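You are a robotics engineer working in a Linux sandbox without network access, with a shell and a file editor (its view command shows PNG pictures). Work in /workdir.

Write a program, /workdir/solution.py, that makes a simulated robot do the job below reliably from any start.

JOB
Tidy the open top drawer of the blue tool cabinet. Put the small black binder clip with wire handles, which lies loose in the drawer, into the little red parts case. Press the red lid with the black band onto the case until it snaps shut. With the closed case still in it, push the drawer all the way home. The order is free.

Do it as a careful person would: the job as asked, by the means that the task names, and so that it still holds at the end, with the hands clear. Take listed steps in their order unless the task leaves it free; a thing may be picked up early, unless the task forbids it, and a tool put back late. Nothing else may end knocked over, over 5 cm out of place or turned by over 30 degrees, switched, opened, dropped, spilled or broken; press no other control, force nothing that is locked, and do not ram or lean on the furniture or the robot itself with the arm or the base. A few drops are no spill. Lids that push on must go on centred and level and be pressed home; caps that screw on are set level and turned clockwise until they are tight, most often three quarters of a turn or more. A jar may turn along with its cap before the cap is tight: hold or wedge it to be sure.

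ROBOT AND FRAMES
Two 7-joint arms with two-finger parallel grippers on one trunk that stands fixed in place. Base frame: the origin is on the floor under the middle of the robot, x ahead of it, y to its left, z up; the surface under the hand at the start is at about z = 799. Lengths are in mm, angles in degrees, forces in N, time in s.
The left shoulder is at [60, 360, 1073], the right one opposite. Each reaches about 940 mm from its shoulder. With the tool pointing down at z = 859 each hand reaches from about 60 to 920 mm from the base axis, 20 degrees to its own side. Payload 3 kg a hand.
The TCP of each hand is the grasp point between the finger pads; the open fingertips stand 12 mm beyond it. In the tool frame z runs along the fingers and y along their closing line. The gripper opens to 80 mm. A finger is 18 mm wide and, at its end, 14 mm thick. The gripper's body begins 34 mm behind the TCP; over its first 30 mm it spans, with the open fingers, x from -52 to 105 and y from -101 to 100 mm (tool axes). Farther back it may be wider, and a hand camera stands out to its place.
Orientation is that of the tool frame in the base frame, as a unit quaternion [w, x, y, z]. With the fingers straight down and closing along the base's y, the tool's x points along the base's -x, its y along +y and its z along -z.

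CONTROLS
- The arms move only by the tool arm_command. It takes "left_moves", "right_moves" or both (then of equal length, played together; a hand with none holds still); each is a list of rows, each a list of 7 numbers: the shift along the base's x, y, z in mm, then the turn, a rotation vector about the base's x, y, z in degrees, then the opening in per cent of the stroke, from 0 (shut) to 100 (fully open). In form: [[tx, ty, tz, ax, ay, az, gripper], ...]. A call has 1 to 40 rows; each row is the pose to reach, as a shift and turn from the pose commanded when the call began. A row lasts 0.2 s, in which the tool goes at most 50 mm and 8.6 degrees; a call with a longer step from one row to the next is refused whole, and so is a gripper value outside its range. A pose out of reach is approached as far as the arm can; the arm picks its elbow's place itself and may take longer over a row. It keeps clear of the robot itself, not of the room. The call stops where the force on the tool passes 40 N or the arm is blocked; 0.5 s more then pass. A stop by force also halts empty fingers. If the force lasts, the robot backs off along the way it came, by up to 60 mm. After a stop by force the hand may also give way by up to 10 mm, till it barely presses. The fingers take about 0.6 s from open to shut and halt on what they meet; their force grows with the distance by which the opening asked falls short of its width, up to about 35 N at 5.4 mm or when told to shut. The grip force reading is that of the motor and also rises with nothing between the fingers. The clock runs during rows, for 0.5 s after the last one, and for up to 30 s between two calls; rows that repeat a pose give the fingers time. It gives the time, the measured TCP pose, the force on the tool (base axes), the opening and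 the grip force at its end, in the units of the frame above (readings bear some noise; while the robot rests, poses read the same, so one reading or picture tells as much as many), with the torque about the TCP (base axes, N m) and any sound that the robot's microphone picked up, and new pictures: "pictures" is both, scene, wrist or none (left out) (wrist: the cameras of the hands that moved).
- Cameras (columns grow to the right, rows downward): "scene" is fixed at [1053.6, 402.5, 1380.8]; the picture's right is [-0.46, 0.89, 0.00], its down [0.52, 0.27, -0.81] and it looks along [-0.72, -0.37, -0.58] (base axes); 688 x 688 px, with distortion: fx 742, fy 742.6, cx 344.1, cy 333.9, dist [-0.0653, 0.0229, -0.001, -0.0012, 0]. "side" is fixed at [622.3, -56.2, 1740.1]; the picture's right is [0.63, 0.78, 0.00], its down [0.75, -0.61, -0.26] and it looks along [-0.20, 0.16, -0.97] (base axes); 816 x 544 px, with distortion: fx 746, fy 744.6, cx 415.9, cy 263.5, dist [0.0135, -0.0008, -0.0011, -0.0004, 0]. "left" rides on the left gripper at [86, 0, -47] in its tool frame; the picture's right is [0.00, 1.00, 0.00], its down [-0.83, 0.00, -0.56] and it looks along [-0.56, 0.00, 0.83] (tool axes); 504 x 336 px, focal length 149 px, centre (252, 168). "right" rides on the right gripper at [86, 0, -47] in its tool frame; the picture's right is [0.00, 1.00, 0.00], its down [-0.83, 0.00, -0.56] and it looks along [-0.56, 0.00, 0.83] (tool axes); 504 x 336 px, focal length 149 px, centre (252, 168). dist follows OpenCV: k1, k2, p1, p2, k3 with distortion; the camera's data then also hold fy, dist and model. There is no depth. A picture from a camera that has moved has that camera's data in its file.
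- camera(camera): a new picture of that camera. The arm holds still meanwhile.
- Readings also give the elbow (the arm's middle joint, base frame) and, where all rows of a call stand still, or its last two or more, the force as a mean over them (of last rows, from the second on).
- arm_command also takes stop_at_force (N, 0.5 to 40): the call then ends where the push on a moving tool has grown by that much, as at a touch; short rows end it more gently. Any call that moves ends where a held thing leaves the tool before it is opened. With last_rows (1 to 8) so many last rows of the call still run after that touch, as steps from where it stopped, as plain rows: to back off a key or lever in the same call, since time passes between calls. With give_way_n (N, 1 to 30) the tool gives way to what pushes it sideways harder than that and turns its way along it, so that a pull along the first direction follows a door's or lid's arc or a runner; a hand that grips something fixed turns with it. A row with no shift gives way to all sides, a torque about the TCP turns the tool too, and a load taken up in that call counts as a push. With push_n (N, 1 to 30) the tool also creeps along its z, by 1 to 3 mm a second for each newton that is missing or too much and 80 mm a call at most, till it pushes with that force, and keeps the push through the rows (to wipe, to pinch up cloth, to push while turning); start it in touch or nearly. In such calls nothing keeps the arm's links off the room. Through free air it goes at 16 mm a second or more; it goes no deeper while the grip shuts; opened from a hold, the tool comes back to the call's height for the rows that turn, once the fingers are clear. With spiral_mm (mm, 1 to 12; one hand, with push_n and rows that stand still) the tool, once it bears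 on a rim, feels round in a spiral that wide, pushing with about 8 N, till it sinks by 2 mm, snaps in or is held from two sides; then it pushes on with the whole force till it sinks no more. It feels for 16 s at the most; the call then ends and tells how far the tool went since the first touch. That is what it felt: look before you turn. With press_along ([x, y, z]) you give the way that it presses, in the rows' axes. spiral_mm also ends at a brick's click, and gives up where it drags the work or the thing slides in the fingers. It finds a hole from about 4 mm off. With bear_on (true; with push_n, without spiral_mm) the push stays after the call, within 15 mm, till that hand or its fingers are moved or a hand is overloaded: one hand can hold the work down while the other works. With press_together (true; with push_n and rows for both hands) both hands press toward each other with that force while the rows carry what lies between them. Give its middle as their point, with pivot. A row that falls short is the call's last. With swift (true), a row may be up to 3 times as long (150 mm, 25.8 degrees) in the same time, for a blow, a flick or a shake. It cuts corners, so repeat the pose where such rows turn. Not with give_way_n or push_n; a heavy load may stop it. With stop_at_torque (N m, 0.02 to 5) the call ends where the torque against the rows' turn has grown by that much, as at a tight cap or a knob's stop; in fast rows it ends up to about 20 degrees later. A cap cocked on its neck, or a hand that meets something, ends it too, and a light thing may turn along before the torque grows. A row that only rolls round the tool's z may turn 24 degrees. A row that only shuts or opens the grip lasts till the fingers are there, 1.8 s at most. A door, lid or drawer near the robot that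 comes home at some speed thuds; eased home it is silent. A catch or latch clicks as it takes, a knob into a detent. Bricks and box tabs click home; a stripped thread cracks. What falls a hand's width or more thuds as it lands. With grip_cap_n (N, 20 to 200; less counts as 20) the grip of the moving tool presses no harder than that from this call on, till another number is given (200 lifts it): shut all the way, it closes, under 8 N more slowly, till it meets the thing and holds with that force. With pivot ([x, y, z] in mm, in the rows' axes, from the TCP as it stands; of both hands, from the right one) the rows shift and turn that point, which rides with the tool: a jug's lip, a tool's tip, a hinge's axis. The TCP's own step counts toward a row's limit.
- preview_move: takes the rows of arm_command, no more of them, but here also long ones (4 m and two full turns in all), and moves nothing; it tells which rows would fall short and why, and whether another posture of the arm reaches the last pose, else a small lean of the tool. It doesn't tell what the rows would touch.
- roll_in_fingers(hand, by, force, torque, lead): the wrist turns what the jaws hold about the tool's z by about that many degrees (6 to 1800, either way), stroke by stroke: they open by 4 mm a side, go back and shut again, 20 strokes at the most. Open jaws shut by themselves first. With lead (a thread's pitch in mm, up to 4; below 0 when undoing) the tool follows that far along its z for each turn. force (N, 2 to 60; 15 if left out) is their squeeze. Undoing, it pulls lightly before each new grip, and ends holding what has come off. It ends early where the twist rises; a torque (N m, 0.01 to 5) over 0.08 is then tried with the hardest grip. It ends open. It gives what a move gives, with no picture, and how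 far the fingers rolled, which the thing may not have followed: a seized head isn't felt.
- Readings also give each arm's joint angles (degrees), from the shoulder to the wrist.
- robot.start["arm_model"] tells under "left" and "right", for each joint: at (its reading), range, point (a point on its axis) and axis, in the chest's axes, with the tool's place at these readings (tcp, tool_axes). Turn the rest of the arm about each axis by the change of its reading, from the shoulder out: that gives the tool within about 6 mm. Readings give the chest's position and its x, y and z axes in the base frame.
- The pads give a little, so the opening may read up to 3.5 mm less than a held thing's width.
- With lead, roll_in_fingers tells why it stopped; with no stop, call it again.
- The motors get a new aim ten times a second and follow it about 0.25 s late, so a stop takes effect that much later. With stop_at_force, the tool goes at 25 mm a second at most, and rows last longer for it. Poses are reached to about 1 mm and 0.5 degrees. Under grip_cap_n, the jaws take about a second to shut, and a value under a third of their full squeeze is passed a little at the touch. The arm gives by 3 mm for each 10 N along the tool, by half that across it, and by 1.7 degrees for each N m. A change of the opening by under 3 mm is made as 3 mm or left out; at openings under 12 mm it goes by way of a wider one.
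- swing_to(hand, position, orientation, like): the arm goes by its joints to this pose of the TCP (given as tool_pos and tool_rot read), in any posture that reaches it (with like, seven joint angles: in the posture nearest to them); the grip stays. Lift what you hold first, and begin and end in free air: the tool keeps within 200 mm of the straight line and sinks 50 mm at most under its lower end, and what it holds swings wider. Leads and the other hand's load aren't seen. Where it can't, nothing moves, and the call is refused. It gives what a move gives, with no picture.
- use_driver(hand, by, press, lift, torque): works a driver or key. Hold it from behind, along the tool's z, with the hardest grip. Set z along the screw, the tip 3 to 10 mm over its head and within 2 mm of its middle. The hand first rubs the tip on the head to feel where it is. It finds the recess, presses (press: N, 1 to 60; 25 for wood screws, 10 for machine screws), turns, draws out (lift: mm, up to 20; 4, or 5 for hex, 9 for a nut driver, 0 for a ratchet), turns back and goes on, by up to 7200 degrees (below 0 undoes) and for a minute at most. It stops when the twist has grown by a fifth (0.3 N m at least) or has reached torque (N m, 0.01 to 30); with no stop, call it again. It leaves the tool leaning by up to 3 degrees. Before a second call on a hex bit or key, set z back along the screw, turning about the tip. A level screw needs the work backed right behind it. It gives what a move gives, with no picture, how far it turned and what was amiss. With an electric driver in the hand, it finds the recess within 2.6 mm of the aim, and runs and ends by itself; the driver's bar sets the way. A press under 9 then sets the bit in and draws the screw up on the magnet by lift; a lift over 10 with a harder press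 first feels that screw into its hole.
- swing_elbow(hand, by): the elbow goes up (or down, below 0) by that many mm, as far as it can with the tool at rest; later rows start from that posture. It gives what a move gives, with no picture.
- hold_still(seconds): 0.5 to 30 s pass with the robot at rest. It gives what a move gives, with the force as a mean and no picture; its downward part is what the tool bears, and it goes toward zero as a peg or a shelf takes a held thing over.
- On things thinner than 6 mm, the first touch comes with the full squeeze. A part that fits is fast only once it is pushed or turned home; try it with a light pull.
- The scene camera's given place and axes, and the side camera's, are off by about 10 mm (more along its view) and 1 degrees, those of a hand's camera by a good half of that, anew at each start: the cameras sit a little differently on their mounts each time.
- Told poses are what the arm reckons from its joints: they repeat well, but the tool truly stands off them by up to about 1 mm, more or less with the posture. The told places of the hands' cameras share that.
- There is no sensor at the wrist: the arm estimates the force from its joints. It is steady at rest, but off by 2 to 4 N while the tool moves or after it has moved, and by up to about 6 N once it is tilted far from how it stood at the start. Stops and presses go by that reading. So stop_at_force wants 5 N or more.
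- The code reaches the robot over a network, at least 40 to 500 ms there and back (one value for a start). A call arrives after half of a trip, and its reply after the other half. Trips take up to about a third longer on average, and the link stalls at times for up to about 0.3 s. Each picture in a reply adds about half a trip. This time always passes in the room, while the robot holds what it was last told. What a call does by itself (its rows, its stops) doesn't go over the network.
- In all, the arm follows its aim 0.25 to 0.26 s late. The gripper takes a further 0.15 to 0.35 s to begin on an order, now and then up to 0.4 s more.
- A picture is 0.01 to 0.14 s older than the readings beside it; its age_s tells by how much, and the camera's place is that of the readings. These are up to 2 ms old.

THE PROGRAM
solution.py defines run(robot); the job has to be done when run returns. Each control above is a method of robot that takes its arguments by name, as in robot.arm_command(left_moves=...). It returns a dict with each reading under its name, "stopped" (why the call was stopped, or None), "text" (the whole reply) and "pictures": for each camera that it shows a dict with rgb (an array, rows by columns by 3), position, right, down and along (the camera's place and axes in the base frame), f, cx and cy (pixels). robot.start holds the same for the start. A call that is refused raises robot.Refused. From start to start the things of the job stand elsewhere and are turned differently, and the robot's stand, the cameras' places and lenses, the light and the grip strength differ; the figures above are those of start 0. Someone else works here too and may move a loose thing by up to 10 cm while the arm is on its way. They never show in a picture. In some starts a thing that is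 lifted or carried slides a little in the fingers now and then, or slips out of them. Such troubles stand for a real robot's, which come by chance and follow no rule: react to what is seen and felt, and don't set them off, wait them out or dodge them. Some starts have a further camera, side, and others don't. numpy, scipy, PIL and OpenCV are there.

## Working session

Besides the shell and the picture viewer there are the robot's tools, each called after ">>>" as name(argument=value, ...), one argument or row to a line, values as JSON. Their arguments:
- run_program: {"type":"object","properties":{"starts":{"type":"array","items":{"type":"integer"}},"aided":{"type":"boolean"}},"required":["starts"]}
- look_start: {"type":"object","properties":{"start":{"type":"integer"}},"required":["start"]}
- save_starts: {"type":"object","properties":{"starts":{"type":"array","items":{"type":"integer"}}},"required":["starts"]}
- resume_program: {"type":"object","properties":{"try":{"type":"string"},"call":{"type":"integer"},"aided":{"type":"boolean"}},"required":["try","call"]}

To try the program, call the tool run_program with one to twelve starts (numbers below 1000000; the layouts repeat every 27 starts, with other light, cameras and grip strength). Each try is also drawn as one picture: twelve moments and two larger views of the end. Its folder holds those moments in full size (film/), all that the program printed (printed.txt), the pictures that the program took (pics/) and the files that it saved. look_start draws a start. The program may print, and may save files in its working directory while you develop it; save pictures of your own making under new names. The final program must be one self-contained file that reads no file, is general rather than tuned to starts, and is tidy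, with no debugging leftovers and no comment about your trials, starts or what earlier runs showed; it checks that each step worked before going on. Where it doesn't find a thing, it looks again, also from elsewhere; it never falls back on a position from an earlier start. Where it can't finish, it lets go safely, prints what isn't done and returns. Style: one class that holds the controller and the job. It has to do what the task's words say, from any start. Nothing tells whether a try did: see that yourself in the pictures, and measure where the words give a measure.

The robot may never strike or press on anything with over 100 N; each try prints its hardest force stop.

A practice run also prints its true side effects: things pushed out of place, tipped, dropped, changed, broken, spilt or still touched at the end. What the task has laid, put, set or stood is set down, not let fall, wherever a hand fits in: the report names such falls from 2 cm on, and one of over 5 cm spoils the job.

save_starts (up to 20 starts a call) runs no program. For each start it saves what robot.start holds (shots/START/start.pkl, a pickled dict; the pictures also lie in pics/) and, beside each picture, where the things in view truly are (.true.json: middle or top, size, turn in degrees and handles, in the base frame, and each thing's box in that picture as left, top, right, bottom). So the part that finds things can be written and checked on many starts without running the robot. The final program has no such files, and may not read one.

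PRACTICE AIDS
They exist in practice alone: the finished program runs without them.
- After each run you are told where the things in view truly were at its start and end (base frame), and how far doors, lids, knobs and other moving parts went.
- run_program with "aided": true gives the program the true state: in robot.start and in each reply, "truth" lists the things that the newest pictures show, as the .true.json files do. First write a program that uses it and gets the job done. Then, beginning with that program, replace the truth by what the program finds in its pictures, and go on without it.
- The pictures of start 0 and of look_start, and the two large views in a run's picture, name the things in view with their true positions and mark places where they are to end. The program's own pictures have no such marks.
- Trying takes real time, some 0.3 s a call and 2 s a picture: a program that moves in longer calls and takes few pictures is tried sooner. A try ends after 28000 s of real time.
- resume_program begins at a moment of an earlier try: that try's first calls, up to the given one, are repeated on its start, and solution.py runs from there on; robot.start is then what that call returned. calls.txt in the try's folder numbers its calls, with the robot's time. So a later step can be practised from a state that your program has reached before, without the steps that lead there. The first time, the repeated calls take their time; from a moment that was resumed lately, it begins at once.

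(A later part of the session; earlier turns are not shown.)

>>> run_program(
  starts=[5403,5410,5412,81000,243002,405005,567006,729007,891008,108013,270015,432016],
  aided=false,
)

```text
start 5403: the program ran to its end; ended at 236 s after 121 calls; force stops 0; side effects: none; picture: runs/055_start5403/film.png
truly, at the start (base frame, mm): binder clip middle [451.0, 55.0, 807.0], turned -51.0 degrees; red fuse case middle [529.0, 86.0, 819.0], turned 90.0 degrees; top tool cabinet drawer middle [501.0, 50.0, 841.0], slid to 330.0 (shut 0.0, open 375.0); lab oven heat dial middle [699.0, -110.0, 1032.0], turned to -0.0 degrees (shut 0.0, open 270.0); lab oven door middle [716.0, 47.0, 1315.0], turned to 0.0 degrees (shut 0.0, open 110.0); fuse case lid middle [530.0, -100.0, 806.0], turned 90.0 degrees
truly, at the end (base frame, mm): red fuse case middle [869.0, 85.0, 819.0], turned 91.0 degrees; top tool cabinet drawer middle [831.0, 50.0, 841.0], slid to 0.0 (shut 0.0, open 375.0); lab oven heat dial middle [699.0, -110.0, 1032.0], turned to -0.0 degrees (shut 0.0, open 270.0); fuse case lid middle [869.0, 85.0, 846.0], turned 91.0 degrees; second tool cabinet drawer middle [831.0, 50.0, 694.0], slid to 0.0 (shut 0.0, open 375.0); lab oven door middle [716.0, 47.0, 1315.0], turned to 0.0 degrees (shut 0.0, open 110.0); third tool cabinet drawer middle [831.0, 50.0, 547.0], slid to 0.0 (shut 0.0, open 375.0)
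truly, parts that move: top tool cabinet drawer slides from 0 (shut) to 375 (open) mm: 330 at the start, -0 to 330 on the way, 0 at the end; lab oven heat dial turns from 0 (shut) to 270 (open) degrees: -0 at the start, -0 to -0 on the way, -0 at the end; lab oven door turns from 0 (shut) to 110 (open) degrees: 0 at the start, 0 to 0 on the way, 0 at the end; third tool cabinet drawer slides from 0 (shut) to 375 (open) mm: 0 at the start, 0 to 0 on the way, 0 at the end; second tool cabinet drawer slides from 0 (shut) to 375 (open) mm: 0 at the start, 0 to 0 on the way, 0 at the end
The job is done.

start 5410: the program ran to its end; ended at 188 s after 104 calls; force stops 0; side effects: none; picture: runs/055_start5410/film.png
truly, at the start (base frame, mm): binder clip middle [563.0, 136.0, 807.0], turned -147.0 degrees; red fuse case middle [517.0, -62.0, 819.0], turned -129.0 degrees; top tool cabinet drawer middle [401.0, -50.0, 841.0], slid to 330.0 (shut 0.0, open 375.0); lab oven heat dial middle [599.0, -210.0, 1032.0], turned to -0.0 degrees (shut 0.0, open 270.0); lab oven door middle [616.0, -53.0, 1315.0], turned to 0.0 degrees (shut 0.0, open 110.0); fuse case lid middle [430.0, -200.0, 806.0], turned 90.0 degrees
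truly, at the end (base frame, mm): binder clip middle [858.0, -64.0, 811.0], turned 146.0 degrees; red fuse case middle [857.0, -62.0, 819.0], turned -129.0 degrees; top tool cabinet drawer middle [731.0, -50.0, 841.0], slid to -0.0 (shut 0.0, open 375.0); lab oven heat dial middle [599.0, -210.0, 1032.0], turned to -0.0 degrees (shut 0.0, open 270.0); second tool cabinet drawer middle [731.0, -50.0, 694.0], slid to 0.0 (shut 0.0, open 375.0); fuse case lid middle [857.0, -62.0, 846.0], turned 51.0 degrees; lab oven door middle [616.0, -53.0, 1315.0], turned to 0.0 degrees (shut 0.0, open 110.0); third tool cabinet drawer middle [731.0, -50.0, 547.0], slid to 0.0 (shut 0.0, open 375.0)
truly, parts that move: top tool cabinet drawer slides from 0 (shut) to 375 (open) mm: 330 at the start, 0 to 370.3 on the way, -0 at the end; lab oven heat dial turns from 0 (shut) to 270 (open) degrees: -0 at the start, -0 to -0 on the way, -0 at the end; lab oven door turns from 0 (shut) to 110 (open) degrees: 0 at the start, 0 to 0 on the way, 0 at the end; second tool cabinet drawer slides from 0 (shut) to 375 (open) mm: 0 at the start, 0 to 0 on the way, 0 at the end; third tool cabinet drawer slides from 0 (shut) to 375 (open) mm: 0 at the start, 0 to 0 on the way, 0 at the end
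The job is done.

start 5412: the program ran to its end; ended at 290 s after 132 calls; force stops 0; side effects: none; picture: runs/055_start5412/film.png
truly, at the start (base frame, mm): binder clip middle [558.0, 136.0, 807.0], turned -43.0 degrees; red fuse case middle [654.0, 44.0, 819.0], turned -16.0 degrees; top tool cabinet drawer middle [566.0, 70.0, 841.0], slid to 330.0 (shut 0.0, open 375.0); lab oven heat dial middle [593.0, -183.0, 1032.0], turned to -0.0 degrees (shut 0.0, open 270.0); fuse case lid middle [481.0, -57.0, 806.0], turned 45.0 degrees; lab oven door middle [716.0, -85.0, 1315.0], turned to 0.0 degrees (shut 0.0, open 110.0)
truly, at the end (base frame, mm): red fuse case middle [896.0, -202.0, 819.0], turned -16.0 degrees; top tool cabinet drawer middle [800.0, -163.0, 841.0], slid to 0.0 (shut 0.0, open 375.0); lab oven heat dial middle [593.0, -183.0, 1032.0], turned to -0.0 degrees (shut 0.0, open 270.0); second tool cabinet drawer middle [800.0, -163.0, 694.0], slid to 0.0 (shut 0.0, open 375.0); fuse case lid middle [896.0, -202.0, 846.0], turned 164.0 degrees; lab oven door middle [716.0, -85.0, 1315.0], turned to 0.0 degrees (shut 0.0, open 110.0); third tool cabinet drawer middle [800.0, -163.0, 547.0], slid to 0.0 (shut 0.0, open 375.0)
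truly, parts that move: top tool cabinet drawer slides from 0 (shut) to 375 (open) mm: 330 at the start, -0 to 330 on the way, 0 at the end; lab oven heat dial turns from 0 (shut) to 270 (open) degrees: -0 at the start, -0 to -0 on the way, -0 at the end; lab oven door turns from 0 (shut) to 110 (open) degrees: 0 at the start, 0 to 0 on the way, 0 at the end; second tool cabinet drawer slides from 0 (shut) to 375 (open) mm: 0 at the start, 0 to 0 on the way, 0 at the end; third tool cabinet drawer slides from 0 (shut) to 375 (open) mm: 0 at the start, 0 to 0 on the way, 0 at the end
The job is done.

start 81000: the program ran to its end; ended at 332 s after 165 calls; force stops 0; side effects: none; picture: runs/055_start81000/film.png
truly, at the start (base frame, mm): binder clip middle [525.0, 198.0, 807.0], turned -166.0 degrees; red fuse case middle [736.0, 120.0, 819.0], turned -170.0 degrees; top tool cabinet drawer middle [531.0, 105.0, 841.0], slid to 330.0 (shut 0.0, open 375.0); lab oven heat dial middle [558.0, -148.0, 1032.0], turned to 0.0 degrees (shut 0.0, open 270.0); lab oven door middle [681.0, -49.0, 1315.0], turned to 0.0 degrees (shut 0.0, open 110.0); fuse case lid middle [445.0, -21.0, 806.0], turned 45.0 degrees
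truly, at the end (base frame, mm): red fuse case middle [970.0, -115.0, 819.0], turned -171.0 degrees; top tool cabinet drawer middle [764.0, -128.0, 841.0], slid to 0.0 (shut 0.0, open 375.0); lab oven heat dial middle [558.0, -148.0, 1032.0], turned to 0.0 degrees (shut 0.0, open 270.0); second tool cabinet drawer middle [764.0, -128.0, 694.0], slid to 0.0 (shut 0.0, open 375.0); fuse case lid middle [970.0, -115.0, 846.0], turned 10.0 degrees; lab oven door middle [681.0, -49.0, 1315.0], turned to 0.0 degrees (shut 0.0, open 110.0); third tool cabinet drawer middle [764.0, -128.0, 547.0], slid to 0.0 (shut 0.0, open 375.0)
truly, parts that move: top tool cabinet drawer slides from 0 (shut) to 375 (open) mm: 330 at the start, 0 to 369.1 on the way, 0 at the end; lab oven heat dial turns from 0 (shut) to 270 (open) degrees: 0 at the start, 0 to 0 on the way, 0 at the end; lab oven door turns from 0 (shut) to 110 (open) degrees: 0 at the start, 0 to 0 on the way, 0 at the end; second tool cabinet drawer slides from 0 (shut) to 375 (open) mm: 0 at the start, 0 to 0 on the way, 0 at the end; third tool cabinet drawer slides from 0 (shut) to 375 (open) mm: 0 at the start, 0 to 0 on the way, 0 at the end
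Setback: the right hand met something in its way
The job is done.

start 243002: the program ran to its end; ended at 405 s after 187 calls; force stops 0; side effects: none; picture: runs/055_start243002/film.png
truly, at the start (base frame, mm): binder clip middle [448.0, -38.0, 807.0], turned -40.0 degrees; red fuse case middle [605.0, 55.0, 819.0], turned 124.0 degrees; top tool cabinet drawer middle [451.0, -100.0, 841.0], slid to 330.0 (shut 0.0, open 375.0); lab oven heat dial middle [649.0, -260.0, 1032.0], turned to -0.0 degrees (shut 0.0, open 270.0); lab oven door middle [666.0, -103.0, 1315.0], turned to 0.0 degrees (shut 0.0, open 110.0); fuse case lid middle [480.0, -250.0, 806.0], turned 90.0 degrees
truly, at the end (base frame, mm): red fuse case middle [944.0, 56.0, 819.0], turned 124.0 degrees; top tool cabinet drawer middle [781.0, -100.0, 841.0], slid to 0.0 (shut 0.0, open 375.0); lab oven heat dial middle [649.0, -260.0, 1032.0], turned to -0.0 degrees (shut 0.0, open 270.0); second tool cabinet drawer middle [781.0, -100.0, 694.0], slid to 0.0 (shut 0.0, open 375.0); lab oven door middle [666.0, -103.0, 1315.0], turned to 0.0 degrees (shut 0.0, open 110.0); fuse case lid middle [944.0, 56.0, 846.0], turned 124.0 degrees; third tool cabinet drawer middle [781.0, -100.0, 547.0], slid to 0.0 (shut 0.0, open 375.0)
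truly, parts that move: top tool cabinet drawer slides from 0 (shut) to 375 (open) mm: 330 at the start, 0 to 369.5 on the way, 0 at the end; lab oven heat dial turns from 0 (shut) to 270 (open) degrees: -0 at the start, -0 to -0 on the way, -0 at the end; lab oven door turns from 0 (shut) to 110 (open) degrees: 0 at the start, 0 to 0 on the way, 0 at the end; second tool cabinet drawer slides from 0 (shut) to 375 (open) mm: 0 at the start, 0 to 0 on the way, 0 at the end; third tool cabinet drawer slides from 0 (shut) to 375 (open) mm: 0 at the start, 0 to 0 on the way, 0 at the end
Setback: what the left hand held has slipped out
Setback: what the right hand held has slipped out
Setback: the lid is no longer where it was
The job is done.

start 405005: the program ran to its end; ended at 290 s after 156 calls; force stops 0; side effects: none; picture: runs/055_start405005/film.png
truly, at the start (base frame, mm): binder clip middle [437.0, 177.0, 807.0], turned -160.0 degrees; red fuse case middle [643.0, -163.0, 819.0], turned -108.0 degrees; top tool cabinet drawer middle [501.0, 50.0, 841.0], slid to 330.0 (shut 0.0, open 375.0); lab oven door middle [716.0, 47.0, 1315.0], turned to 0.0 degrees (shut 0.0, open 110.0); lab oven heat dial middle [699.0, -110.0, 1032.0], turned to -0.0 degrees (shut 0.0, open 270.0); fuse case lid middle [530.0, -100.0, 806.0], turned 90.0 degrees
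truly, at the end (base frame, mm): binder clip middle [957.0, -163.0, 811.0], turned 160.0 degrees; red fuse case middle [957.0, -164.0, 819.0], turned -108.0 degrees; top tool cabinet drawer middle [831.0, 50.0, 841.0], slid to 0.0 (shut 0.0, open 375.0); lab oven heat dial middle [699.0, -110.0, 1032.0], turned to -0.0 degrees (shut 0.0, open 270.0); second tool cabinet drawer middle [831.0, 50.0, 694.0], slid to 0.0 (shut 0.0, open 375.0); lab oven door middle [716.0, 47.0, 1315.0], turned to 0.0 degrees (shut 0.0, open 110.0); fuse case lid middle [957.0, -164.0, 846.0], turned 73.0 degrees; third tool cabinet drawer middle [831.0, 50.0, 547.0], slid to 0.0 (shut 0.0, open 375.0)
truly, parts that move: top tool cabinet drawer slides from 0 (shut) to 375 (open) mm: 330 at the start, 0 to 370.6 on the way, 0 at the end; lab oven door turns from 0 (shut) to 110 (open) degrees: 0 at the start, 0 to 0 on the way, 0 at the end; lab oven heat dial turns from 0 (shut) to 270 (open) degrees: -0 at the start, -0 to -0 on the way, -0 at the end; second tool cabinet drawer slides from 0 (shut) to 375 (open) mm: 0 at the start, 0 to 0 on the way, 0 at the end; third tool cabinet drawer slides from 0 (shut) to 375 (open) mm: 0 at the start, 0 to 0 on the way, 0 at the end
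The job is done.

start 567006: the program ran to its end; ended at 255 s after 126 calls; force stops 0; side effects: none; picture: runs/055_start567006/film.png
truly, at the start (base frame, mm): binder clip middle [593.0, 95.0, 807.0], turned -133.0 degrees; red fuse case middle [471.0, 88.0, 819.0], turned 35.0 degrees; top tool cabinet drawer middle [531.0, 36.0, 841.0], slid to 330.0 (shut 0.0, open 375.0); lab oven door middle [686.0, 186.0, 1315.0], turned to 0.0 degrees (shut 0.0, open 110.0); lab oven heat dial middle [784.0, 63.0, 1032.0], turned to -0.0 degrees (shut 0.0, open 270.0); fuse case lid middle [658.0, -49.0, 806.0], turned 135.0 degrees
truly, at the end (base frame, mm): red fuse case middle [713.0, 329.0, 819.0], turned 35.0 degrees; top tool cabinet drawer middle [764.0, 269.0, 841.0], slid to 0.0 (shut 0.0, open 375.0); lab oven heat dial middle [784.0, 63.0, 1032.0], turned to -0.0 degrees (shut 0.0, open 270.0); fuse case lid middle [713.0, 329.0, 846.0], turned 35.0 degrees; second tool cabinet drawer middle [764.0, 269.0, 694.0], slid to 0.0 (shut 0.0, open 375.0); lab oven door middle [686.0, 186.0, 1315.0], turned to 0.0 degrees (shut 0.0, open 110.0); third tool cabinet drawer middle [764.0, 269.0, 547.0], slid to 0.0 (shut 0.0, open 375.0)
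truly, parts that move: top tool cabinet drawer slides from 0 (shut) to 375 (open) mm: 330 at the start, -0 to 330 on the way, 0 at the end; lab oven door turns from 0 (shut) to 110 (open) degrees: 0 at the start, 0 to 0 on the way, 0 at the end; lab oven heat dial turns from 0 (shut) to 270 (open) degrees: -0 at the start, -0 to -0 on the way, -0 at the end; second tool cabinet drawer slides from 0 (shut) to 375 (open) mm: 0 at the start, 0 to 0 on the way, 0 at the end; third tool cabinet drawer slides from 0 (shut) to 375 (open) mm: 0 at the start, 0 to 0 on the way, 0 at the end
Setback: the clip is no longer where it was
The job is done.

start 729007: the program ran to its end; ended at 388 s after 197 calls; force stops 0; side effects: none; picture: runs/055_start729007/film.png
truly, at the start (base frame, mm): binder clip middle [368.0, 100.0, 807.0], turned 89.0 degrees; red fuse case middle [544.0, 211.0, 819.0], turned 105.0 degrees; top tool cabinet drawer middle [602.0, -35.0, 841.0], slid to 330.0 (shut 0.0, open 375.0); lab oven heat dial middle [855.0, -8.0, 1032.0], turned to -0.0 degrees (shut 0.0, open 270.0); lab oven door middle [756.0, 115.0, 1315.0], turned to 0.0 degrees (shut 0.0, open 110.0); fuse case lid middle [728.0, -120.0, 806.0], turned 135.0 degrees
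truly, at the end (base frame, mm): binder clip middle [778.0, 463.0, 811.0], turned 15.0 degrees; red fuse case middle [783.0, 449.0, 819.0], turned 105.0 degrees; top tool cabinet drawer middle [835.0, 199.0, 841.0], slid to 0.0 (shut 0.0, open 375.0); lab oven heat dial middle [855.0, -8.0, 1032.0], turned to -0.0 degrees (shut 0.0, open 270.0); second tool cabinet drawer middle [835.0, 199.0, 694.0], slid to 0.0 (shut 0.0, open 375.0); lab oven door middle [756.0, 115.0, 1315.0], turned to 0.0 degrees (shut 0.0, open 110.0); fuse case lid middle [783.0, 449.0, 846.0], turned -75.0 degrees; third tool cabinet drawer middle [835.0, 199.0, 547.0], slid to 0.0 (shut 0.0, open 375.0)
truly, parts that move: top tool cabinet drawer slides from 0 (shut) to 375 (open) mm: 330 at the start, 0 to 369.9 on the way, 0 at the end; lab oven heat dial turns from 0 (shut) to 270 (open) degrees: -0 at the start, -0 to -0 on the way, -0 at the end; lab oven door turns from 0 (shut) to 110 (open) degrees: 0 at the start, 0 to 0 on the way, 0 at the end; second tool cabinet drawer slides from 0 (shut) to 375 (open) mm: 0 at the start, 0 to 0 on the way, 0 at the end; third tool cabinet drawer slides from 0 (shut) to 375 (open) mm: 0 at the start, 0 to 0 on the way, 0 at the end
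Setback: the case cannot be reached with the clip in hand
Setback: the clip is no longer where it was
The job is done.

start 891008: the program ran to its end; ended at 278 s after 143 calls; force stops 0; side effects: none; picture: runs/055_start891008/film.png
truly, at the start (base frame, mm): binder clip middle [657.0, 65.0, 807.0], turned 111.0 degrees; red fuse case middle [548.0, 142.0, 819.0], turned -147.0 degrees; top tool cabinet drawer middle [551.0, -100.0, 841.0], slid to 330.0 (shut 0.0, open 375.0); lab oven heat dial middle [749.0, -260.0, 1032.0], turned to -0.0 degrees (shut 0.0, open 270.0); fuse case lid middle [580.0, -250.0, 806.0], turned 90.0 degrees; lab oven door middle [766.0, -103.0, 1315.0], turned to 0.0 degrees (shut 0.0, open 110.0)
truly, at the end (base frame, mm): red fuse case middle [902.0, 118.0, 819.0], turned -138.0 degrees; top tool cabinet drawer middle [881.0, -100.0, 841.0], slid to 0.0 (shut 0.0, open 375.0); lab oven heat dial middle [749.0, -260.0, 1032.0], turned to -0.0 degrees (shut 0.0, open 270.0); second tool cabinet drawer middle [881.0, -100.0, 694.0], slid to 0.0 (shut 0.0, open 375.0); fuse case lid middle [902.0, 118.0, 846.0], turned -139.0 degrees; lab oven door middle [766.0, -103.0, 1315.0], turned to 0.0 degrees (shut 0.0, open 110.0); third tool cabinet drawer middle [881.0, -100.0, 547.0], slid to 0.0 (shut 0.0, open 375.0)
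truly, parts that move: top tool cabinet drawer slides from 0 (shut) to 375 (open) mm: 330 at the start, -0 to 330 on the way, 0 at the end; lab oven heat dial turns from 0 (shut) to 270 (open) degrees: -0 at the start, -0 to -0 on the way, -0 at the end; lab oven door turns from 0 (shut) to 110 (open) degrees: 0 at the start, 0 to 0 on the way, 0 at the end; second tool cabinet drawer slides from 0 (shut) to 375 (open) mm: 0 at the start, 0 to 0 on the way, 0 at the end; third tool cabinet drawer slides from 0 (shut) to 375 (open) mm: 0 at the start, 0 to 0 on the way, 0 at the end
Setback: the clip is no longer where it was
The job is done.

start 108013: the program ran to its end; ended at 263 s after 129 calls; force stops 0; side effects: none; picture: runs/055_start108013/film.png
truly, at the start (base frame, mm): binder clip middle [542.0, 114.0, 807.0], turned -177.0 degrees; red fuse case middle [702.0, 125.0, 819.0], turned 5.0 degrees; top tool cabinet drawer middle [551.0, 0.0, 841.0], slid to 330.0 (shut 0.0, open 375.0); lab oven heat dial middle [749.0, -160.0, 1032.0], turned to 0.0 degrees (shut 0.0, open 270.0); lab oven door middle [766.0, -3.0, 1315.0], turned to 0.0 degrees (shut 0.0, open 110.0); fuse case lid middle [580.0, -150.0, 806.0], turned 90.0 degrees
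truly, at the end (base frame, mm): red fuse case middle [1045.0, 132.0, 819.0], turned 5.0 degrees; top tool cabinet drawer middle [881.0, 0.0, 841.0], slid to 0.0 (shut 0.0, open 375.0); lab oven heat dial middle [749.0, -160.0, 1032.0], turned to 0.0 degrees (shut 0.0, open 270.0); second tool cabinet drawer middle [881.0, 0.0, 694.0], slid to 0.0 (shut 0.0, open 375.0); lab oven door middle [766.0, -3.0, 1315.0], turned to 0.0 degrees (shut 0.0, open 110.0); fuse case lid middle [1045.0, 132.0, 846.0], turned -175.0 degrees; third tool cabinet drawer middle [881.0, 0.0, 547.0], slid to 0.0 (shut 0.0, open 375.0)
truly, parts that move: top tool cabinet drawer slides from 0 (shut) to 375 (open) mm: 330 at the start, -0 to 367.3 on the way, 0 at the end; lab oven heat dial turns from 0 (shut) to 270 (open) degrees: 0 at the start, 0 to 0 on the way, 0 at the end; lab oven door turns from 0 (shut) to 110 (open) degrees: 0 at the start, 0 to 0 on the way, 0 at the end; second tool cabinet drawer slides from 0 (shut) to 375 (open) mm: 0 at the start, 0 to 0 on the way, 0 at the end; third tool cabinet drawer slides from 0 (shut) to 375 (open) mm: 0 at the start, 0 to 0 on the way, 0 at the end
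The job is done.

start 270015: the program ran to its end; ended at 300 s after 159 calls; force stops 0; side effects: none; picture: runs/055_start270015/film.png
truly, at the start (base frame, mm): binder clip middle [759.0, 157.0, 807.0], turned -100.0 degrees; red fuse case middle [442.0, 74.0, 819.0], turned 88.0 degrees; top tool cabinet drawer middle [496.0, 70.0, 841.0], slid to 330.0 (shut 0.0, open 375.0); lab oven heat dial middle [523.0, -183.0, 1032.0], turned to -0.0 degrees (shut 0.0, open 270.0); lab oven door middle [646.0, -85.0, 1315.0], turned to 0.0 degrees (shut 0.0, open 110.0); fuse case lid middle [410.0, -57.0, 806.0], turned 45.0 degrees
truly, at the end (base frame, mm): red fuse case middle [688.0, -173.0, 819.0], turned 87.0 degrees; top tool cabinet drawer middle [729.0, -163.0, 841.0], slid to 0.0 (shut 0.0, open 375.0); lab oven heat dial middle [523.0, -183.0, 1032.0], turned to -0.0 degrees (shut 0.0, open 270.0); fuse case lid middle [688.0, -173.0, 846.0], turned 88.0 degrees; second tool cabinet drawer middle [729.0, -163.0, 694.0], slid to 0.0 (shut 0.0, open 375.0); lab oven door middle [646.0, -85.0, 1315.0], turned to 0.0 degrees (shut 0.0, open 110.0); third tool cabinet drawer middle [729.0, -163.0, 547.0], slid to 0.0 (shut 0.0, open 375.0)
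truly, parts that move: top tool cabinet drawer slides from 0 (shut) to 375 (open) mm: 330 at the start, 0 to 369.3 on the way, 0 at the end; lab oven heat dial turns from 0 (shut) to 270 (open) degrees: -0 at the start, -0 to -0 on the way, -0 at the end; lab oven door turns from 0 (shut) to 110 (open) degrees: 0 at the start, 0 to 0 on the way, 0 at the end; third tool cabinet drawer slides from 0 (shut) to 375 (open) mm: 0 at the start, 0 to 0 on the way, 0 at the end; second tool cabinet drawer slides from 0 (shut) to 375 (open) mm: 0 at the start, 0 to 0 on the way, 0 at the end
The job is done.

start 432016: the program ran to its end; ended at 202 s after 102 calls; force stops 0; side effects: none; picture: runs/055_start432016/film.png
truly, at the start (base frame, mm): binder clip middle [550.0, 21.0, 807.0], turned 69.0 degrees; red fuse case middle [707.0, -81.0, 819.0], turned -44.0 degrees; top tool cabinet drawer middle [602.0, 35.0, 841.0], slid to 330.0 (shut 0.0, open 375.0); lab oven heat dial middle [629.0, -218.0, 1032.0], turned to -0.0 degrees (shut 0.0, open 270.0); lab oven door middle [752.0, -120.0, 1315.0], turned to 0.0 degrees (shut 0.0, open 110.0); fuse case lid middle [516.0, -92.0, 806.0], turned 45.0 degrees
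truly, at the end (base frame, mm): red fuse case middle [941.0, -315.0, 819.0], turned -44.0 degrees; top tool cabinet drawer middle [835.0, -199.0, 841.0], slid to 0.0 (shut 0.0, open 375.0); lab oven heat dial middle [629.0, -218.0, 1032.0], turned to -0.0 degrees (shut 0.0, open 270.0); second tool cabinet drawer middle [835.0, -199.0, 694.0], slid to 0.0 (shut 0.0, open 375.0); fuse case lid middle [941.0, -315.0, 846.0], turned 136.0 degrees; lab oven door middle [752.0, -120.0, 1315.0], turned to 0.0 degrees (shut 0.0, open 110.0); third tool cabinet drawer middle [835.0, -199.0, 547.0], slid to 0.0 (shut 0.0, open 375.0)
truly, parts that move: top tool cabinet drawer slides from 0 (shut) to 375 (open) mm: 330 at the start, 0 to 330 on the way, 0 at the end; lab oven heat dial turns from 0 (shut) to 270 (open) degrees: -0 at the start, -0 to -0 on the way, -0 at the end; lab oven door turns from 0 (shut) to 110 (open) degrees: 0 at the start, 0 to 0 on the way, 0 at the end; second tool cabinet drawer slides from 0 (shut) to 375 (open) mm: 0 at the start, 0 to 0 on the way, 0 at the end; third tool cabinet drawer slides from 0 (shut) to 375 (open) mm: 0 at the start, 0 to 0 on the way, 0 at the end
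The job is done.
```

```bash
cd /workdir; python3 t83.py 055; cat runs/055_start81000/printed.txt; awk '{printf "%s:%s:%s ", $1,$2,substr($4,1,3)}' runs/055_start81000/calls.txt; echo; ls runs/055_start81000/pics | grep png | tr '\n' ' '; ls runs/055_start81000/film
```

```text
Setback: the right hand met something in its way
The job is done.
1:5.1:arm 2:10.1:arm 3:10.2:cam 4:10.4:cam 5:10.6:cam 6:10.8:cam 7:18.3:arm 8:19.8:swi 9:22.3:arm 10:22.4:cam 11:25.7:arm 12:25.8:cam 13:27.5:arm 14:27.6:cam 15:32.5:arm 16:32.6:cam 17:34.4:arm 18:34.5:cam 19:38.5:arm 20:44.1:arm 21:48.0:arm 22:49.0:arm 23:49.1:cam 24:51.9:arm 25:52.0:cam 26:53.9:arm 27:54.0:cam 28:59.0:arm 29:59.0:cam 30:60.8:arm 31:60.9:cam 32:67.3:arm 33:67.4:cam 34:70.2:arm 35:75.8:arm 36:77.0:swi 37:82.4:arm 38:83.8:arm 39:83.9:cam 40:93.0:arm 41:93.1:cam 42:95.2:arm 43:100.6:arm 44:102.0:arm 45:103.3:arm 46:109.5:arm 47:112.7:arm 48:113.9:arm 49:114.9:arm 50:115.0:cam 51:115.2:cam 52:115.4:cam 53:115.6:cam 54:115.8:cam 55:116.0:cam 56:123.4:arm 57:127.0:arm 58:132.4:arm 59:133.8:arm 60:135.2:arm 61:135.3:cam 62:137.2:arm 63:142.7:arm 64:144.1:arm 65:149.5:arm 66:154.9:arm 67:156.5:arm 68:156.6:cam 69:158.4:arm 70:163.9:arm 71:165.2:arm 72:165.3:cam 73:169.8:arm 74:173.3:arm 75:177.3:arm 76:178.1:arm 77:179.5:arm 78:179.6:cam 79:179.9:cam 80:180.0:cam 81:189.0:arm 82:190.0:arm 83:191.8:swi 84:197.2:arm 85:199.4:arm 86:201.0:arm 87:201.1:cam 88:202.9:arm 89:203.0:cam 90:204.8:arm 91:207.0:arm 92:209.0:arm 93:210.6:arm 94:212.2:arm 95:213.8:arm 96:215.4:arm 97:217.0:arm 98:218.7:arm 99:219.5:arm 100:220.9:arm 101:221.0:cam 102:221.2:cam 103:221.4:cam 104:225.9:arm 105:226.0:cam 106:231.1:arm 107:231.2:cam 108:235.2:arm 109:235.3:cam 110:242.2:arm 111:243.0:arm 112:243.1:cam 113:244.8:arm 114:244.9:cam 115:247.3:arm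 116:248.9:arm 117:250.5:arm 118:253.7:arm 119:253.8:cam 120:255.6:arm 121:257.3:arm 122:258.9:arm 123:260.1:arm 124:265.8:arm 125:266.6:arm 126:266.7:cam 127:271.9:arm 128:271.9:cam 129:276.6:arm 130:276.8:cam 131:277.9:arm 132:278.0:cam 133:279.9:arm 134:281.5:arm 135:283.1:arm 136:286.6:arm 137:286.7:cam 138:288.5:arm 139:290.7:arm 140:291.5:arm 141:293.0:arm 142:294.4:arm 143:296.1:arm 144:297.6:arm 145:299.2:arm 146:300.9:arm 147:302.4:arm 148:303.8:arm 149:305.4:arm 150:306.6:arm 151:308.7:arm 152:308.8:cam 153:310.4:arm 154:310.5:cam 155:315.5:arm 156:316.9:arm 157:317.0:cam 158:317.2:cam 159:317.4:cam 160:319.7:arm 161:322.7:arm 162:326.1:arm 163:328.7:arm 164:330.9:arm 165:332.3:arm 
000_left.png 000_right.png 000_scene.png 000_side.png 004_scene.png 005_right.png 006_left.png 007_side.png 012_left.png 015_left.png 017_left.png 020_left.png 022_left.png 029_right.png 032_right.png 034_right.png 037_right.png 039_right.png 042_right.png 050_left.png 053_left.png 064_scene.png 065_right.png 066_side.png 067_scene.png 068_right.png 069_side.png 077_left.png 086_right.png 091_right.png 098_scene.png 099_right.png 100_side.png 109_left.png 111_left.png 124_scene.png 125_left.png 126_side.png 128_left.png 130_left.png 133_left.png 136_left.png 138_left.png 144_left.png 152_left.png 154_left.png 156_left.png 158_left.png 164_left.png 180_left.png 182_left.png 186_scene.png 187_left.png 188_side.png 00_0s.png
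01_18s.png
02_44s.png
03_67s.png
04_93s.png
05_115s.png
06_143s.png
07_173s.png
08_201s.png
09_235s.png
10_296s.png
11_332s.png
```

View /workdir/runs/055_start81000/film.png

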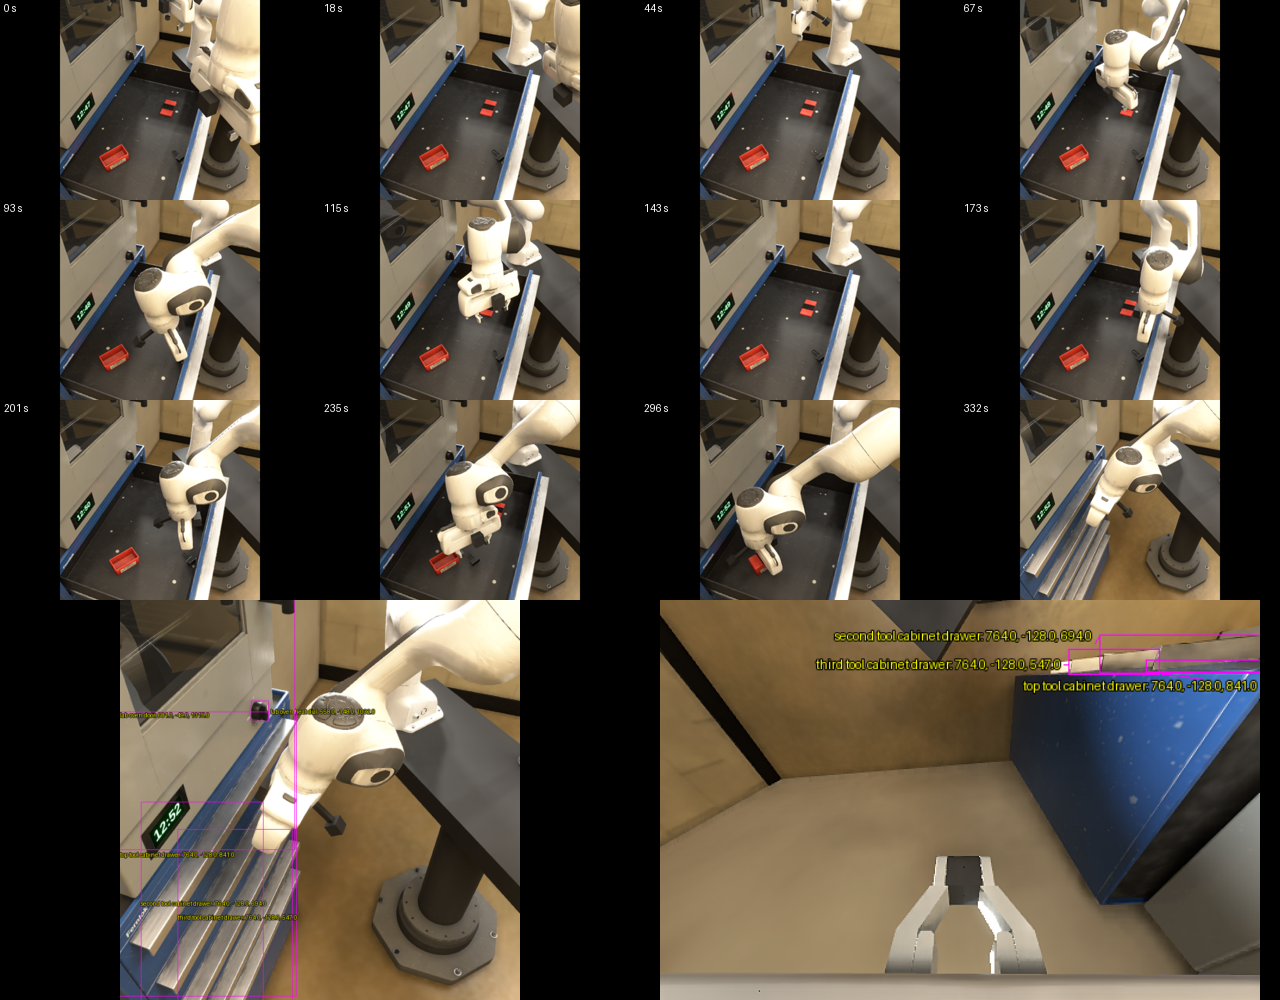

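```bash
cd /workdir; cat > solution.py <<'E'
def run(robot):
    print(robot.start["stopped"])
    print(robot.start["text"][:2500])
    for c in ("scene", "side", "right"):
        robot.camera(camera=c)
E
```

```text
(no output)
```

>>> resume_program(
  try="055_start81000",
  call=48,
  aided=true,
)

```text
start 81000: the program ran to its end; ended at 114 s after 3 calls; force stops 0; side effects: oven door is still touched; picture: runs/056_start81000/film.png
truly, at the start (base frame, mm): binder clip middle [525.0, 198.0, 807.0], turned -166.0 degrees; red fuse case middle [736.0, 120.0, 819.0], turned -170.0 degrees; top tool cabinet drawer middle [531.0, 105.0, 841.0], slid to 330.0 (shut 0.0, open 375.0); lab oven heat dial middle [558.0, -148.0, 1032.0], turned to 0.0 degrees (shut 0.0, open 270.0); lab oven door middle [681.0, -49.0, 1315.0], turned to 0.0 degrees (shut 0.0, open 110.0); fuse case lid middle [445.0, -21.0, 806.0], turned 45.0 degrees
truly, at the end (base frame, mm): binder clip middle [525.0, 198.0, 807.0], turned -166.0 degrees; red fuse case middle [736.0, 120.0, 819.0], turned -170.0 degrees; top tool cabinet drawer middle [531.0, 105.0, 841.0], slid to 330.0 (shut 0.0, open 375.0); fuse case lid middle [445.0, -21.0, 806.0], turned 45.0 degrees; lab oven heat dial middle [558.0, -148.0, 1032.0], turned to 0.0 degrees (shut 0.0, open 270.0); lab oven door middle [681.0, -49.0, 1315.0], turned to -0.0 degrees (shut 0.0, open 110.0)
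truly, parts that move: top tool cabinet drawer slides from 0 (shut) to 375 (open) mm: 330 at the start, 330 to 330 on the way, 330 at the end; lab oven heat dial turns from 0 (shut) to 270 (open) degrees: 0 at the start, 0 to 0 on the way, 0 at the end; lab oven door turns from 0 (shut) to 110 (open) degrees: 0 at the start, 0 to 0 on the way, -0 at the end; second tool cabinet drawer slides from 0 (shut) to 375 (open) mm: 0 at the start, 0 to 0 on the way, 0 at the end
stopped in row 3 (right hand): the arm was blocked; the commanded pose is now the measured one
time: 113.9
left_tool_pos: [269.7, 540.2, 1130.0]
left_tool_rot: [0.0, -0.088, 0.996, 0.002]
left_contact_force: [1.4, 1.3, 0.5]
left_ft_torque: [-0.02, 0.2, 0.06]
left_grip_width: 80.0
left_gripper_force: 0.0
left_joint angles: [-48.2, -53.6, 5.8, 154.1, 4.6, 79.4, -35.5]
left_elbow: [-71.1, 200.9, 1326.1]
right_tool_pos: [528.0, 153.5, 970.9]
right_tool_rot: [-0.088, 0.73, -0.67, -0.097]
right_contact_force: [-0.1, -1.4, 1.6]
right_ft_torque: [0.22, -0.18, 0.09]
right_grip_width: 80.0
right_gripper_force: 0.0
right_joint angles: [-7.4, 50.1, 66.3, 97.4, -42.5, 53.3, -25.7]
right_elbow: [331.1, -319.0, 1249.9]
right joints allow a turn about the tool's z of: [170.0, -190.0]
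the right forearm leant on something, up to 10 N
chest position: [-0.1, -0.2, 1073.2]
chest axes: [[1.0, 0.0, 0.0002], [0.0, 1.0, 0.0002], [-0.0002, -0.0002, 1.0]]
stops so far: 1
stopped in row 3 (right hand): the arm was blocked; the commanded pose is now the measured one
```

```bash
cd /workdir; cp final_052.py solution.py; ls runs | tail -2; ls runs/056*/pics
```

```text
055_start891008
056_start81000
065_scene.json
065_scene.png
066_side.json
066_side.png
067_right.json
067_right.png
```

View /workdir/runs/056_start81000/pics/066_side.png

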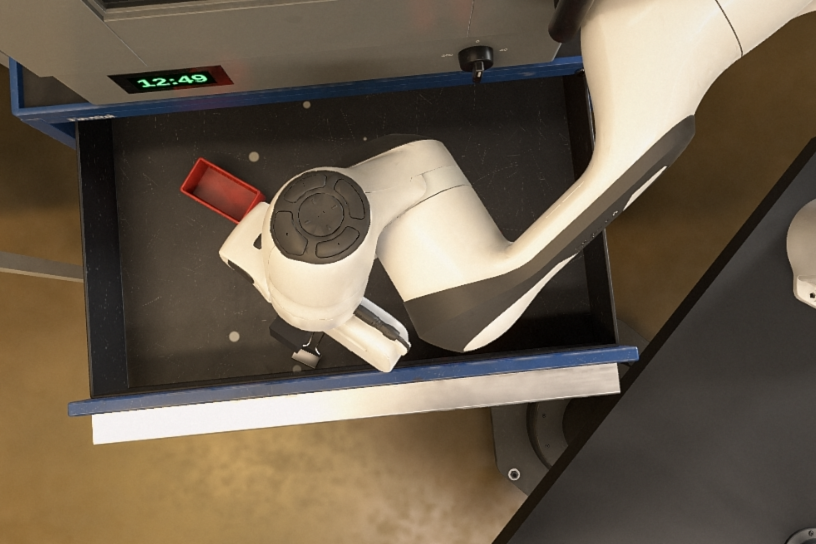

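View /workdir/runs/056_start81000/pics/065_scene.png

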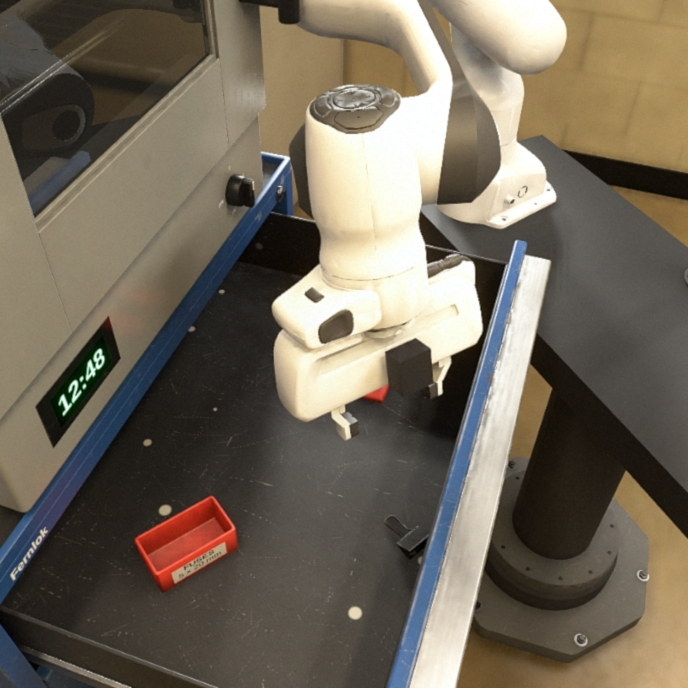

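```bash
cd /workdir; cat fake.py; cat t78.py; sed -n 1,200p dev/aided.py; cat runs/056_start81000/pics/066_side.json
```

```text
"""kinematic stand-in for offline planning tests"""
from t20 import *
class Offline(DrawerTidier):
    def slide(s,hand,goal,step=40.,rest=0,**k):
        arm=s.arms[hand]; j=s.joints(hand); P=s.between([arm.pose,goal],8,3); tr=s.follow(hand,j,np.vstack([P,[goal]*3]))
        if tr is None: raise RuntimeError('IK')
        r=dict(s.reading); r[hand+'_joint angles']=tr[-1]; r[hand+'_tool_pos']=goal[:3]; x,y,z,w=Rotation.from_matrix(s.tool_axes(goal)).as_quat(); r[hand+'_tool_rot']=[w,x,y,z]; r[hand+'_grip_width']=arm.opening; r['stopped']=None
        s.reading=r; arm.pose=np.array(goal); arm.parked=False; return True
    def look(s,cam):
        p=s.measured(cam); return SimpleNamespace(position=p[:3]+s.tool_axes(p)@s.HAND_CAMERA)
def offline(k,cls=Offline):
    c0,S,t=st(k); c=cls(c0.robot); c.robot.swing_elbow=lambda **k: dict(c.reading); c.drawer=t['drawer'].copy(); c.face=t['face']
    for n in('case','lid','clip'): c.things[n]=t[n]*[1,1,0,1]+[0,0,799,0]
    c.case_home=np.r_[c.into_frame(c.drawer,c.things['case'][:3]),c.things['case'][3]-c.drawer[3]]
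    list(c.tour()); return c
def at(c,u,v,yaw): return np.r_[c.from_frame(c.drawer,(u,v,799)),c.drawer[3]+yaw]

def restore(run,call,cls=Offline):
    r=R(); r.start=undump(run)[0][2]; c=cls(r); S=pickle.load(open(f'runs/{run}/states.pkl','rb'))
    vars(c).update(S[max(k for k in S if k<=call)]); return c
def from_log(run,call,cls=Offline):
    L=undump(run); r=R(); r.start=L[0][2]; c=cls(r)
    for n,k,x,T in L[:call+1]:
        if 'left_tool_pos' in x: c.reading=x
    t=truth(c,T); c.drawer,c.face=t['drawer'],t['face']
    for n in('case','lid','clip'): c.things[n]=t[n]
    for h,a in c.arms.items():
        a.pose=c.measured(h); a.pose=c.aimed(h,a.pose)[0]; a.opening=c.gap(h); a.parked=abs(a.pose[1])>440 and a.pose[2]>1100
    return c
def where(c,p): return np.r_[c.into_frame(c.drawer,p[:3]),c.wrap(p[3]-c.drawer[3]),p[4:]]
"""close calls with the furniture along measured paths (true frame)"""
from fake import *
import os
from collections import defaultdict
runs=[os.path.basename(d) for p in sys.argv[2:] for d in sorted(glob.glob(f'runs/{p}_*')) if os.path.exists(d+'/log.pkl')]
lim=float(sys.argv[1]); mins=[]
for run in runs:
    L=pickle.load(open(f'runs/{run}/log.pkl','rb')); r=R(); r.start=dict(L[0][2]); r.start['pictures']={}; c=DrawerTidier(r); last={h:c.measured(h) for h in c.HANDS}; lj={h:c.joints(h) for h in c.HANDS}; out=[]; m0=99
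    log=open(f'runs/{run}/log.txt').read(); shut=[int(l[1:].split()[0]) for l in log.split('\n') if l.endswith('] shut')]; wide=[int(l[1:].split()[0]) for l in log.split('\n') if 'OPEN WIDER True' in l]
    for i,(n,k,x,T) in enumerate(L):
        if n!='arm_command': continue
        h='left' if 'left_moves' in k else 'right'; c.reading=x; t=truth(c,T); c.drawer,c.face=t['drawer'],t['face']; c.arms[h].pose=last[h]; p=c.measured(h); B=c.furniture(); del B['floor']
        if shut and i>shut[-1] or any(w-9<i<=w for w in wide): B={m:b for m,b in B.items() if m in c.CABINET}
        P=c.between([last[h],p],6,2); last[h]=p
        room,m=min((float(c.hand_room(P,c.gap(h),boxes={m:B[m]}).min()),m) for m in B); m0=min(m0,room)
        ar,am=min((float(c.arm_room(h,[c.joints(h)],{m:B[m]})[0]),m) for m in B)
        F=np.array(x[h+'_contact_force']); mv=k[h+'_moves']
        if room<lim or ar<lim: out.append(f"  {i} {h[0]} {np.round(mv[-1][:3]).astype(int)} {m} {room:.1f} "+(f"ARM {am} {ar:.0f} " if ar<lim else '')+f"F{np.linalg.norm(F):.0f}")
    mins.append(m0); dial=max(abs(T.get('lab oven heat dial',{}).get('now',0)) for *_,T in L)
    if out or dial>0.05: print(run,'dial',dial,*[o.replace('  ',' ') for o in out[:6]],sep=' |')
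print(len(runs),'least room percentiles',np.percentile(mins,[0,10,25,50,75]))
import sys,pickle,time,traceback
from core import *
np.set_printoptions(precision=1,suppress=True,linewidth=160,legacy='1.25')
NAMES={'binder clip':'clip','red fuse case':'case','fuse case lid':'lid'}
STATES={}
class Rec:
    """records all replies"""
    def __init__(s,robot):
        s.r=robot; s.start=robot.start; s.Refused=robot.Refused; s.T={}; s.log=[]; s.rec('start',{},robot.start)
    def rec(s,n,k,r):
        for t in r.get('truth') or []: s.T[t['name']]=t
        s.log.append((n,k,r,dict(s.T)))
        for l in r['text'].split('\n'):
            if 'leant' in l or l.startswith('heard'): print('   [%d] !!'%(len(s.log)-1),l)
        if r.get('stopped') and 'as was asked' not in r['stopped']: print('   [%d] !!'%(len(s.log)-1),r['stopped'][:130])
        return r
    def __getattr__(s,n): return lambda **k: s.rec(n,k,getattr(s.r,n)(**k))
class Logged(DrawerTidier):
    """the real controller; truth (if any) is only printed"""
    def where(s,p): return np.r_[s.into_frame(s.drawer,p[:3]),s.wrap(p[3]-s.drawer[3]),p[4:]]
    def say(s,*a): print('[%d t=%.0f]'%(len(s.robot.log)-1,s.reading['time']),*a)
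    def err(s,name,p):
        t=s.robot.T.get([k for k,v in NAMES.items() if v==name][0])
        if t is None or p is None: return ''
        return 'err %s z%d tilt %d'%(np.r_[p[:2]-t['centre'][:2],s.wrap(p[3]-t['yaw'],360 if name=='clip' else 180)].round().astype(int),t['foot_top_z'][0],t['tilt'])
    def survey(s):
        super().survey(); s.say('surveyed',s.drawer,round(s.face),len(s.marks),'home',s.case_home)
    def find_drawer(s,v):
        super().find_drawer(v); s.say('drawer',s.drawer,round(s.face))
    def fit_drawer(s,v):
        r=super().fit_drawer(v); t=s.robot.T.get('top tool cabinet drawer'); e=''
        if t: e=s.into_frame(np.r_[t['centre'][:2],0,s.drawer[3]],s.drawer[:3])[:2]+(103,0)
        s.say('shares',len(v),(100*r).round().astype(int),'err',e,round(s.face)); return r
    def look(s,cam):
        f=s.face; v=super().look(cam)
        if f!=s.face: s.say('DRAWER SLID',round(f-s.face,1))
        return v
    def sight(s,name,views):
        s.last=None; r=super().sight(name,views); s.say('found' if r else 'NOT FOUND',name,s.where(s.things[name])[[0,1,3]] if r else '',s.stance if name=='clip' else '',s.last,s.err(name,s.things.get(name))); return r
    def examine_clip(s,views,frame,half,stances):
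        s.sc=[] if list(stances)!=['standing'] else s.sc; r=super().examine_clip(views,frame,half,stances); s.last=' '.join(s.sc)+' z%d'%frame[2]; return r
    def locate_red(s,*a):
        r=super().locate_red(*a); s.last='%.2f'%r[0]; return r
    def locate_clip(s,*a,**k):
        r=super().locate_clip(*a,**k); s.sc=getattr(s,'sc',[])[-2:]+['%.2f'%r[0]]; s.last=s.sc; return r
    def doubt(s,name):
        s.say('DOUBT',name,s.last,s.err(name,s.things[name])); return super().doubt(name)
    def confirm(s,name,view):
        p=super().confirm(name,view); s.say('  conf',name,s.last,s.err(name,p)); return p
    def look_into_case(s):
        s.last=None; r=super().look_into_case(); s.say('in case',r,'done' if s.done['clip'] else '',s.last,s.robot.T.get('binder clip',{}).get('foot_top_z','')); return r
    def pick_up(s,name,grip,*a):
        s.say('pick',name,grip.hand,s.where(grip.pose),'w',grip.width); return super().pick_up(name,grip,*a)
    def close_in(s,name,plan):
        if hasattr(plan,'onward'): s.say(('stroke' if not hasattr(plan,'pinch') else 'drag' if plan.pinch is None else 'pinch%d'%plan.pinch),name,s.where(s.things[name])[[0,1,3]],plan.hand,s.where(plan.pose),'open',plan.opening,'by',s.turned(plan.onward[0][:3],-s.drawer[3]))
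        return super().close_in(name,plan)
    def seat_pose(s,view,hand,grip,place):
        p=super().seat_pose(view,hand,grip,place); q=s.carried(grip.pose,place,s.things['case']+(0,0,40,0)); s.say('  seat',s.where(p),'vs blind',s.turned((p-q)[:3],-p[3])); return p
    def lower_lid(s,hand,seat):
        r=super().lower_lid(hand,seat); s.seat=seat
        if not r: s.say('  EARLY',(s.measured(hand)-seat)[:3])
        return r
    def press_home(s,hand):
        r=super().press_home(hand); s.say('  pressed',r,(s.measured(hand)-s.seat)[:3]); return r
    def set_down(s,plan):
        s.say('set down',s.where(plan.pose)); return super().set_down(plan)
    def open_wider(s):
        r=super().open_wider(); s.say('OPEN WIDER',r,round(s.face),s.robot.T.get('top tool cabinet drawer',{}).get('now')); return r
    def step(s):
        import copy
        d={k:v for k,v in vars(s).items() if k not in('robot','reading','troubles','overview')}
        STATES[len(s.robot.log)-1]=copy.deepcopy(d)|{'reading':{k:v for k,v in s.reading.items() if k!='pictures'}}
        return super().step()
    def sweep(s,*a):
        r=super().sweep(*a); s.say('SWEEP',*a,r); return r
    def slide_off(s,p):
        s.say('SLIDE OFF',s.last,s.err('lid',p)); return super().slide_off(p)
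    def shut_drawer(s):
        s.say('shut'); return super().shut_drawer()
def dump(log):
    for n,k,r,T in log:
        for p in (r.get('pictures') or {}).values():
            if 'rgb' in p and len(log)>1: p['jpg']=cv2.imencode('.webp',p['rgb'],[cv2.IMWRITE_WEBP_QUALITY,101])[1]
    L=[(n,k,r|{'pictures':{c:{a:b for a,b in p.items() if a!='rgb'} for c,p in (r.get('pictures') or {}).items()}},T) for n,k,r,T in log]
    pickle.dump(L,open('log.pkl','wb'))
def undump(run):
    L=pickle.load(open(f'/workdir/runs/{run}/log.pkl','rb'))
    for n,k,r,T in L:
        for p in (r.get('pictures') or {}).values():
            if 'jpg' in p: p['rgb']=cv2.imdecode(p.pop('jpg'),1)
    return L
def go(robot,cls=Logged,resume=None):
    import contextlib
    rec=Rec(robot); t0=time.process_time()
    with open('log.txt','w',buffering=1) as f, contextlib.redirect_stdout(f):
        try:
            if resume:
                rec.start=undump(resume[0])[0][2]
            c=cls(rec)
            if resume:
                vars(c).update(pickle.load(open(f'/workdir/runs/{resume[0]}/states.pkl','rb'))[resume[1]])
            c.run()
        except Exception: traceback.print_exc(file=sys.stdout)
    T=open('log.txt').read()
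    print(T.strip().split('\n')[-1][:150],'| setbacks',T.count('Setback'),'leant',T.count('leant'),'cpu %.0f s'%(time.process_time()-t0))
    dump(rec.log); pickle.dump(STATES,open('states.pkl','wb'))
{"position": [425.6, 105.3, 1758.5], "right": [-0.7776, -0.6287, 0.0], "down": [-0.626, 0.7742, -0.0938], "along": [0.059, -0.073, -0.9956], "f": 736.7, "cx": 415.9, "cy": 263.5, "fy": 735.4, "dist": [0.0135, -0.0008, -0.0011, -0.0004, 0], "model": "radial", "age_s": 0.1}
```

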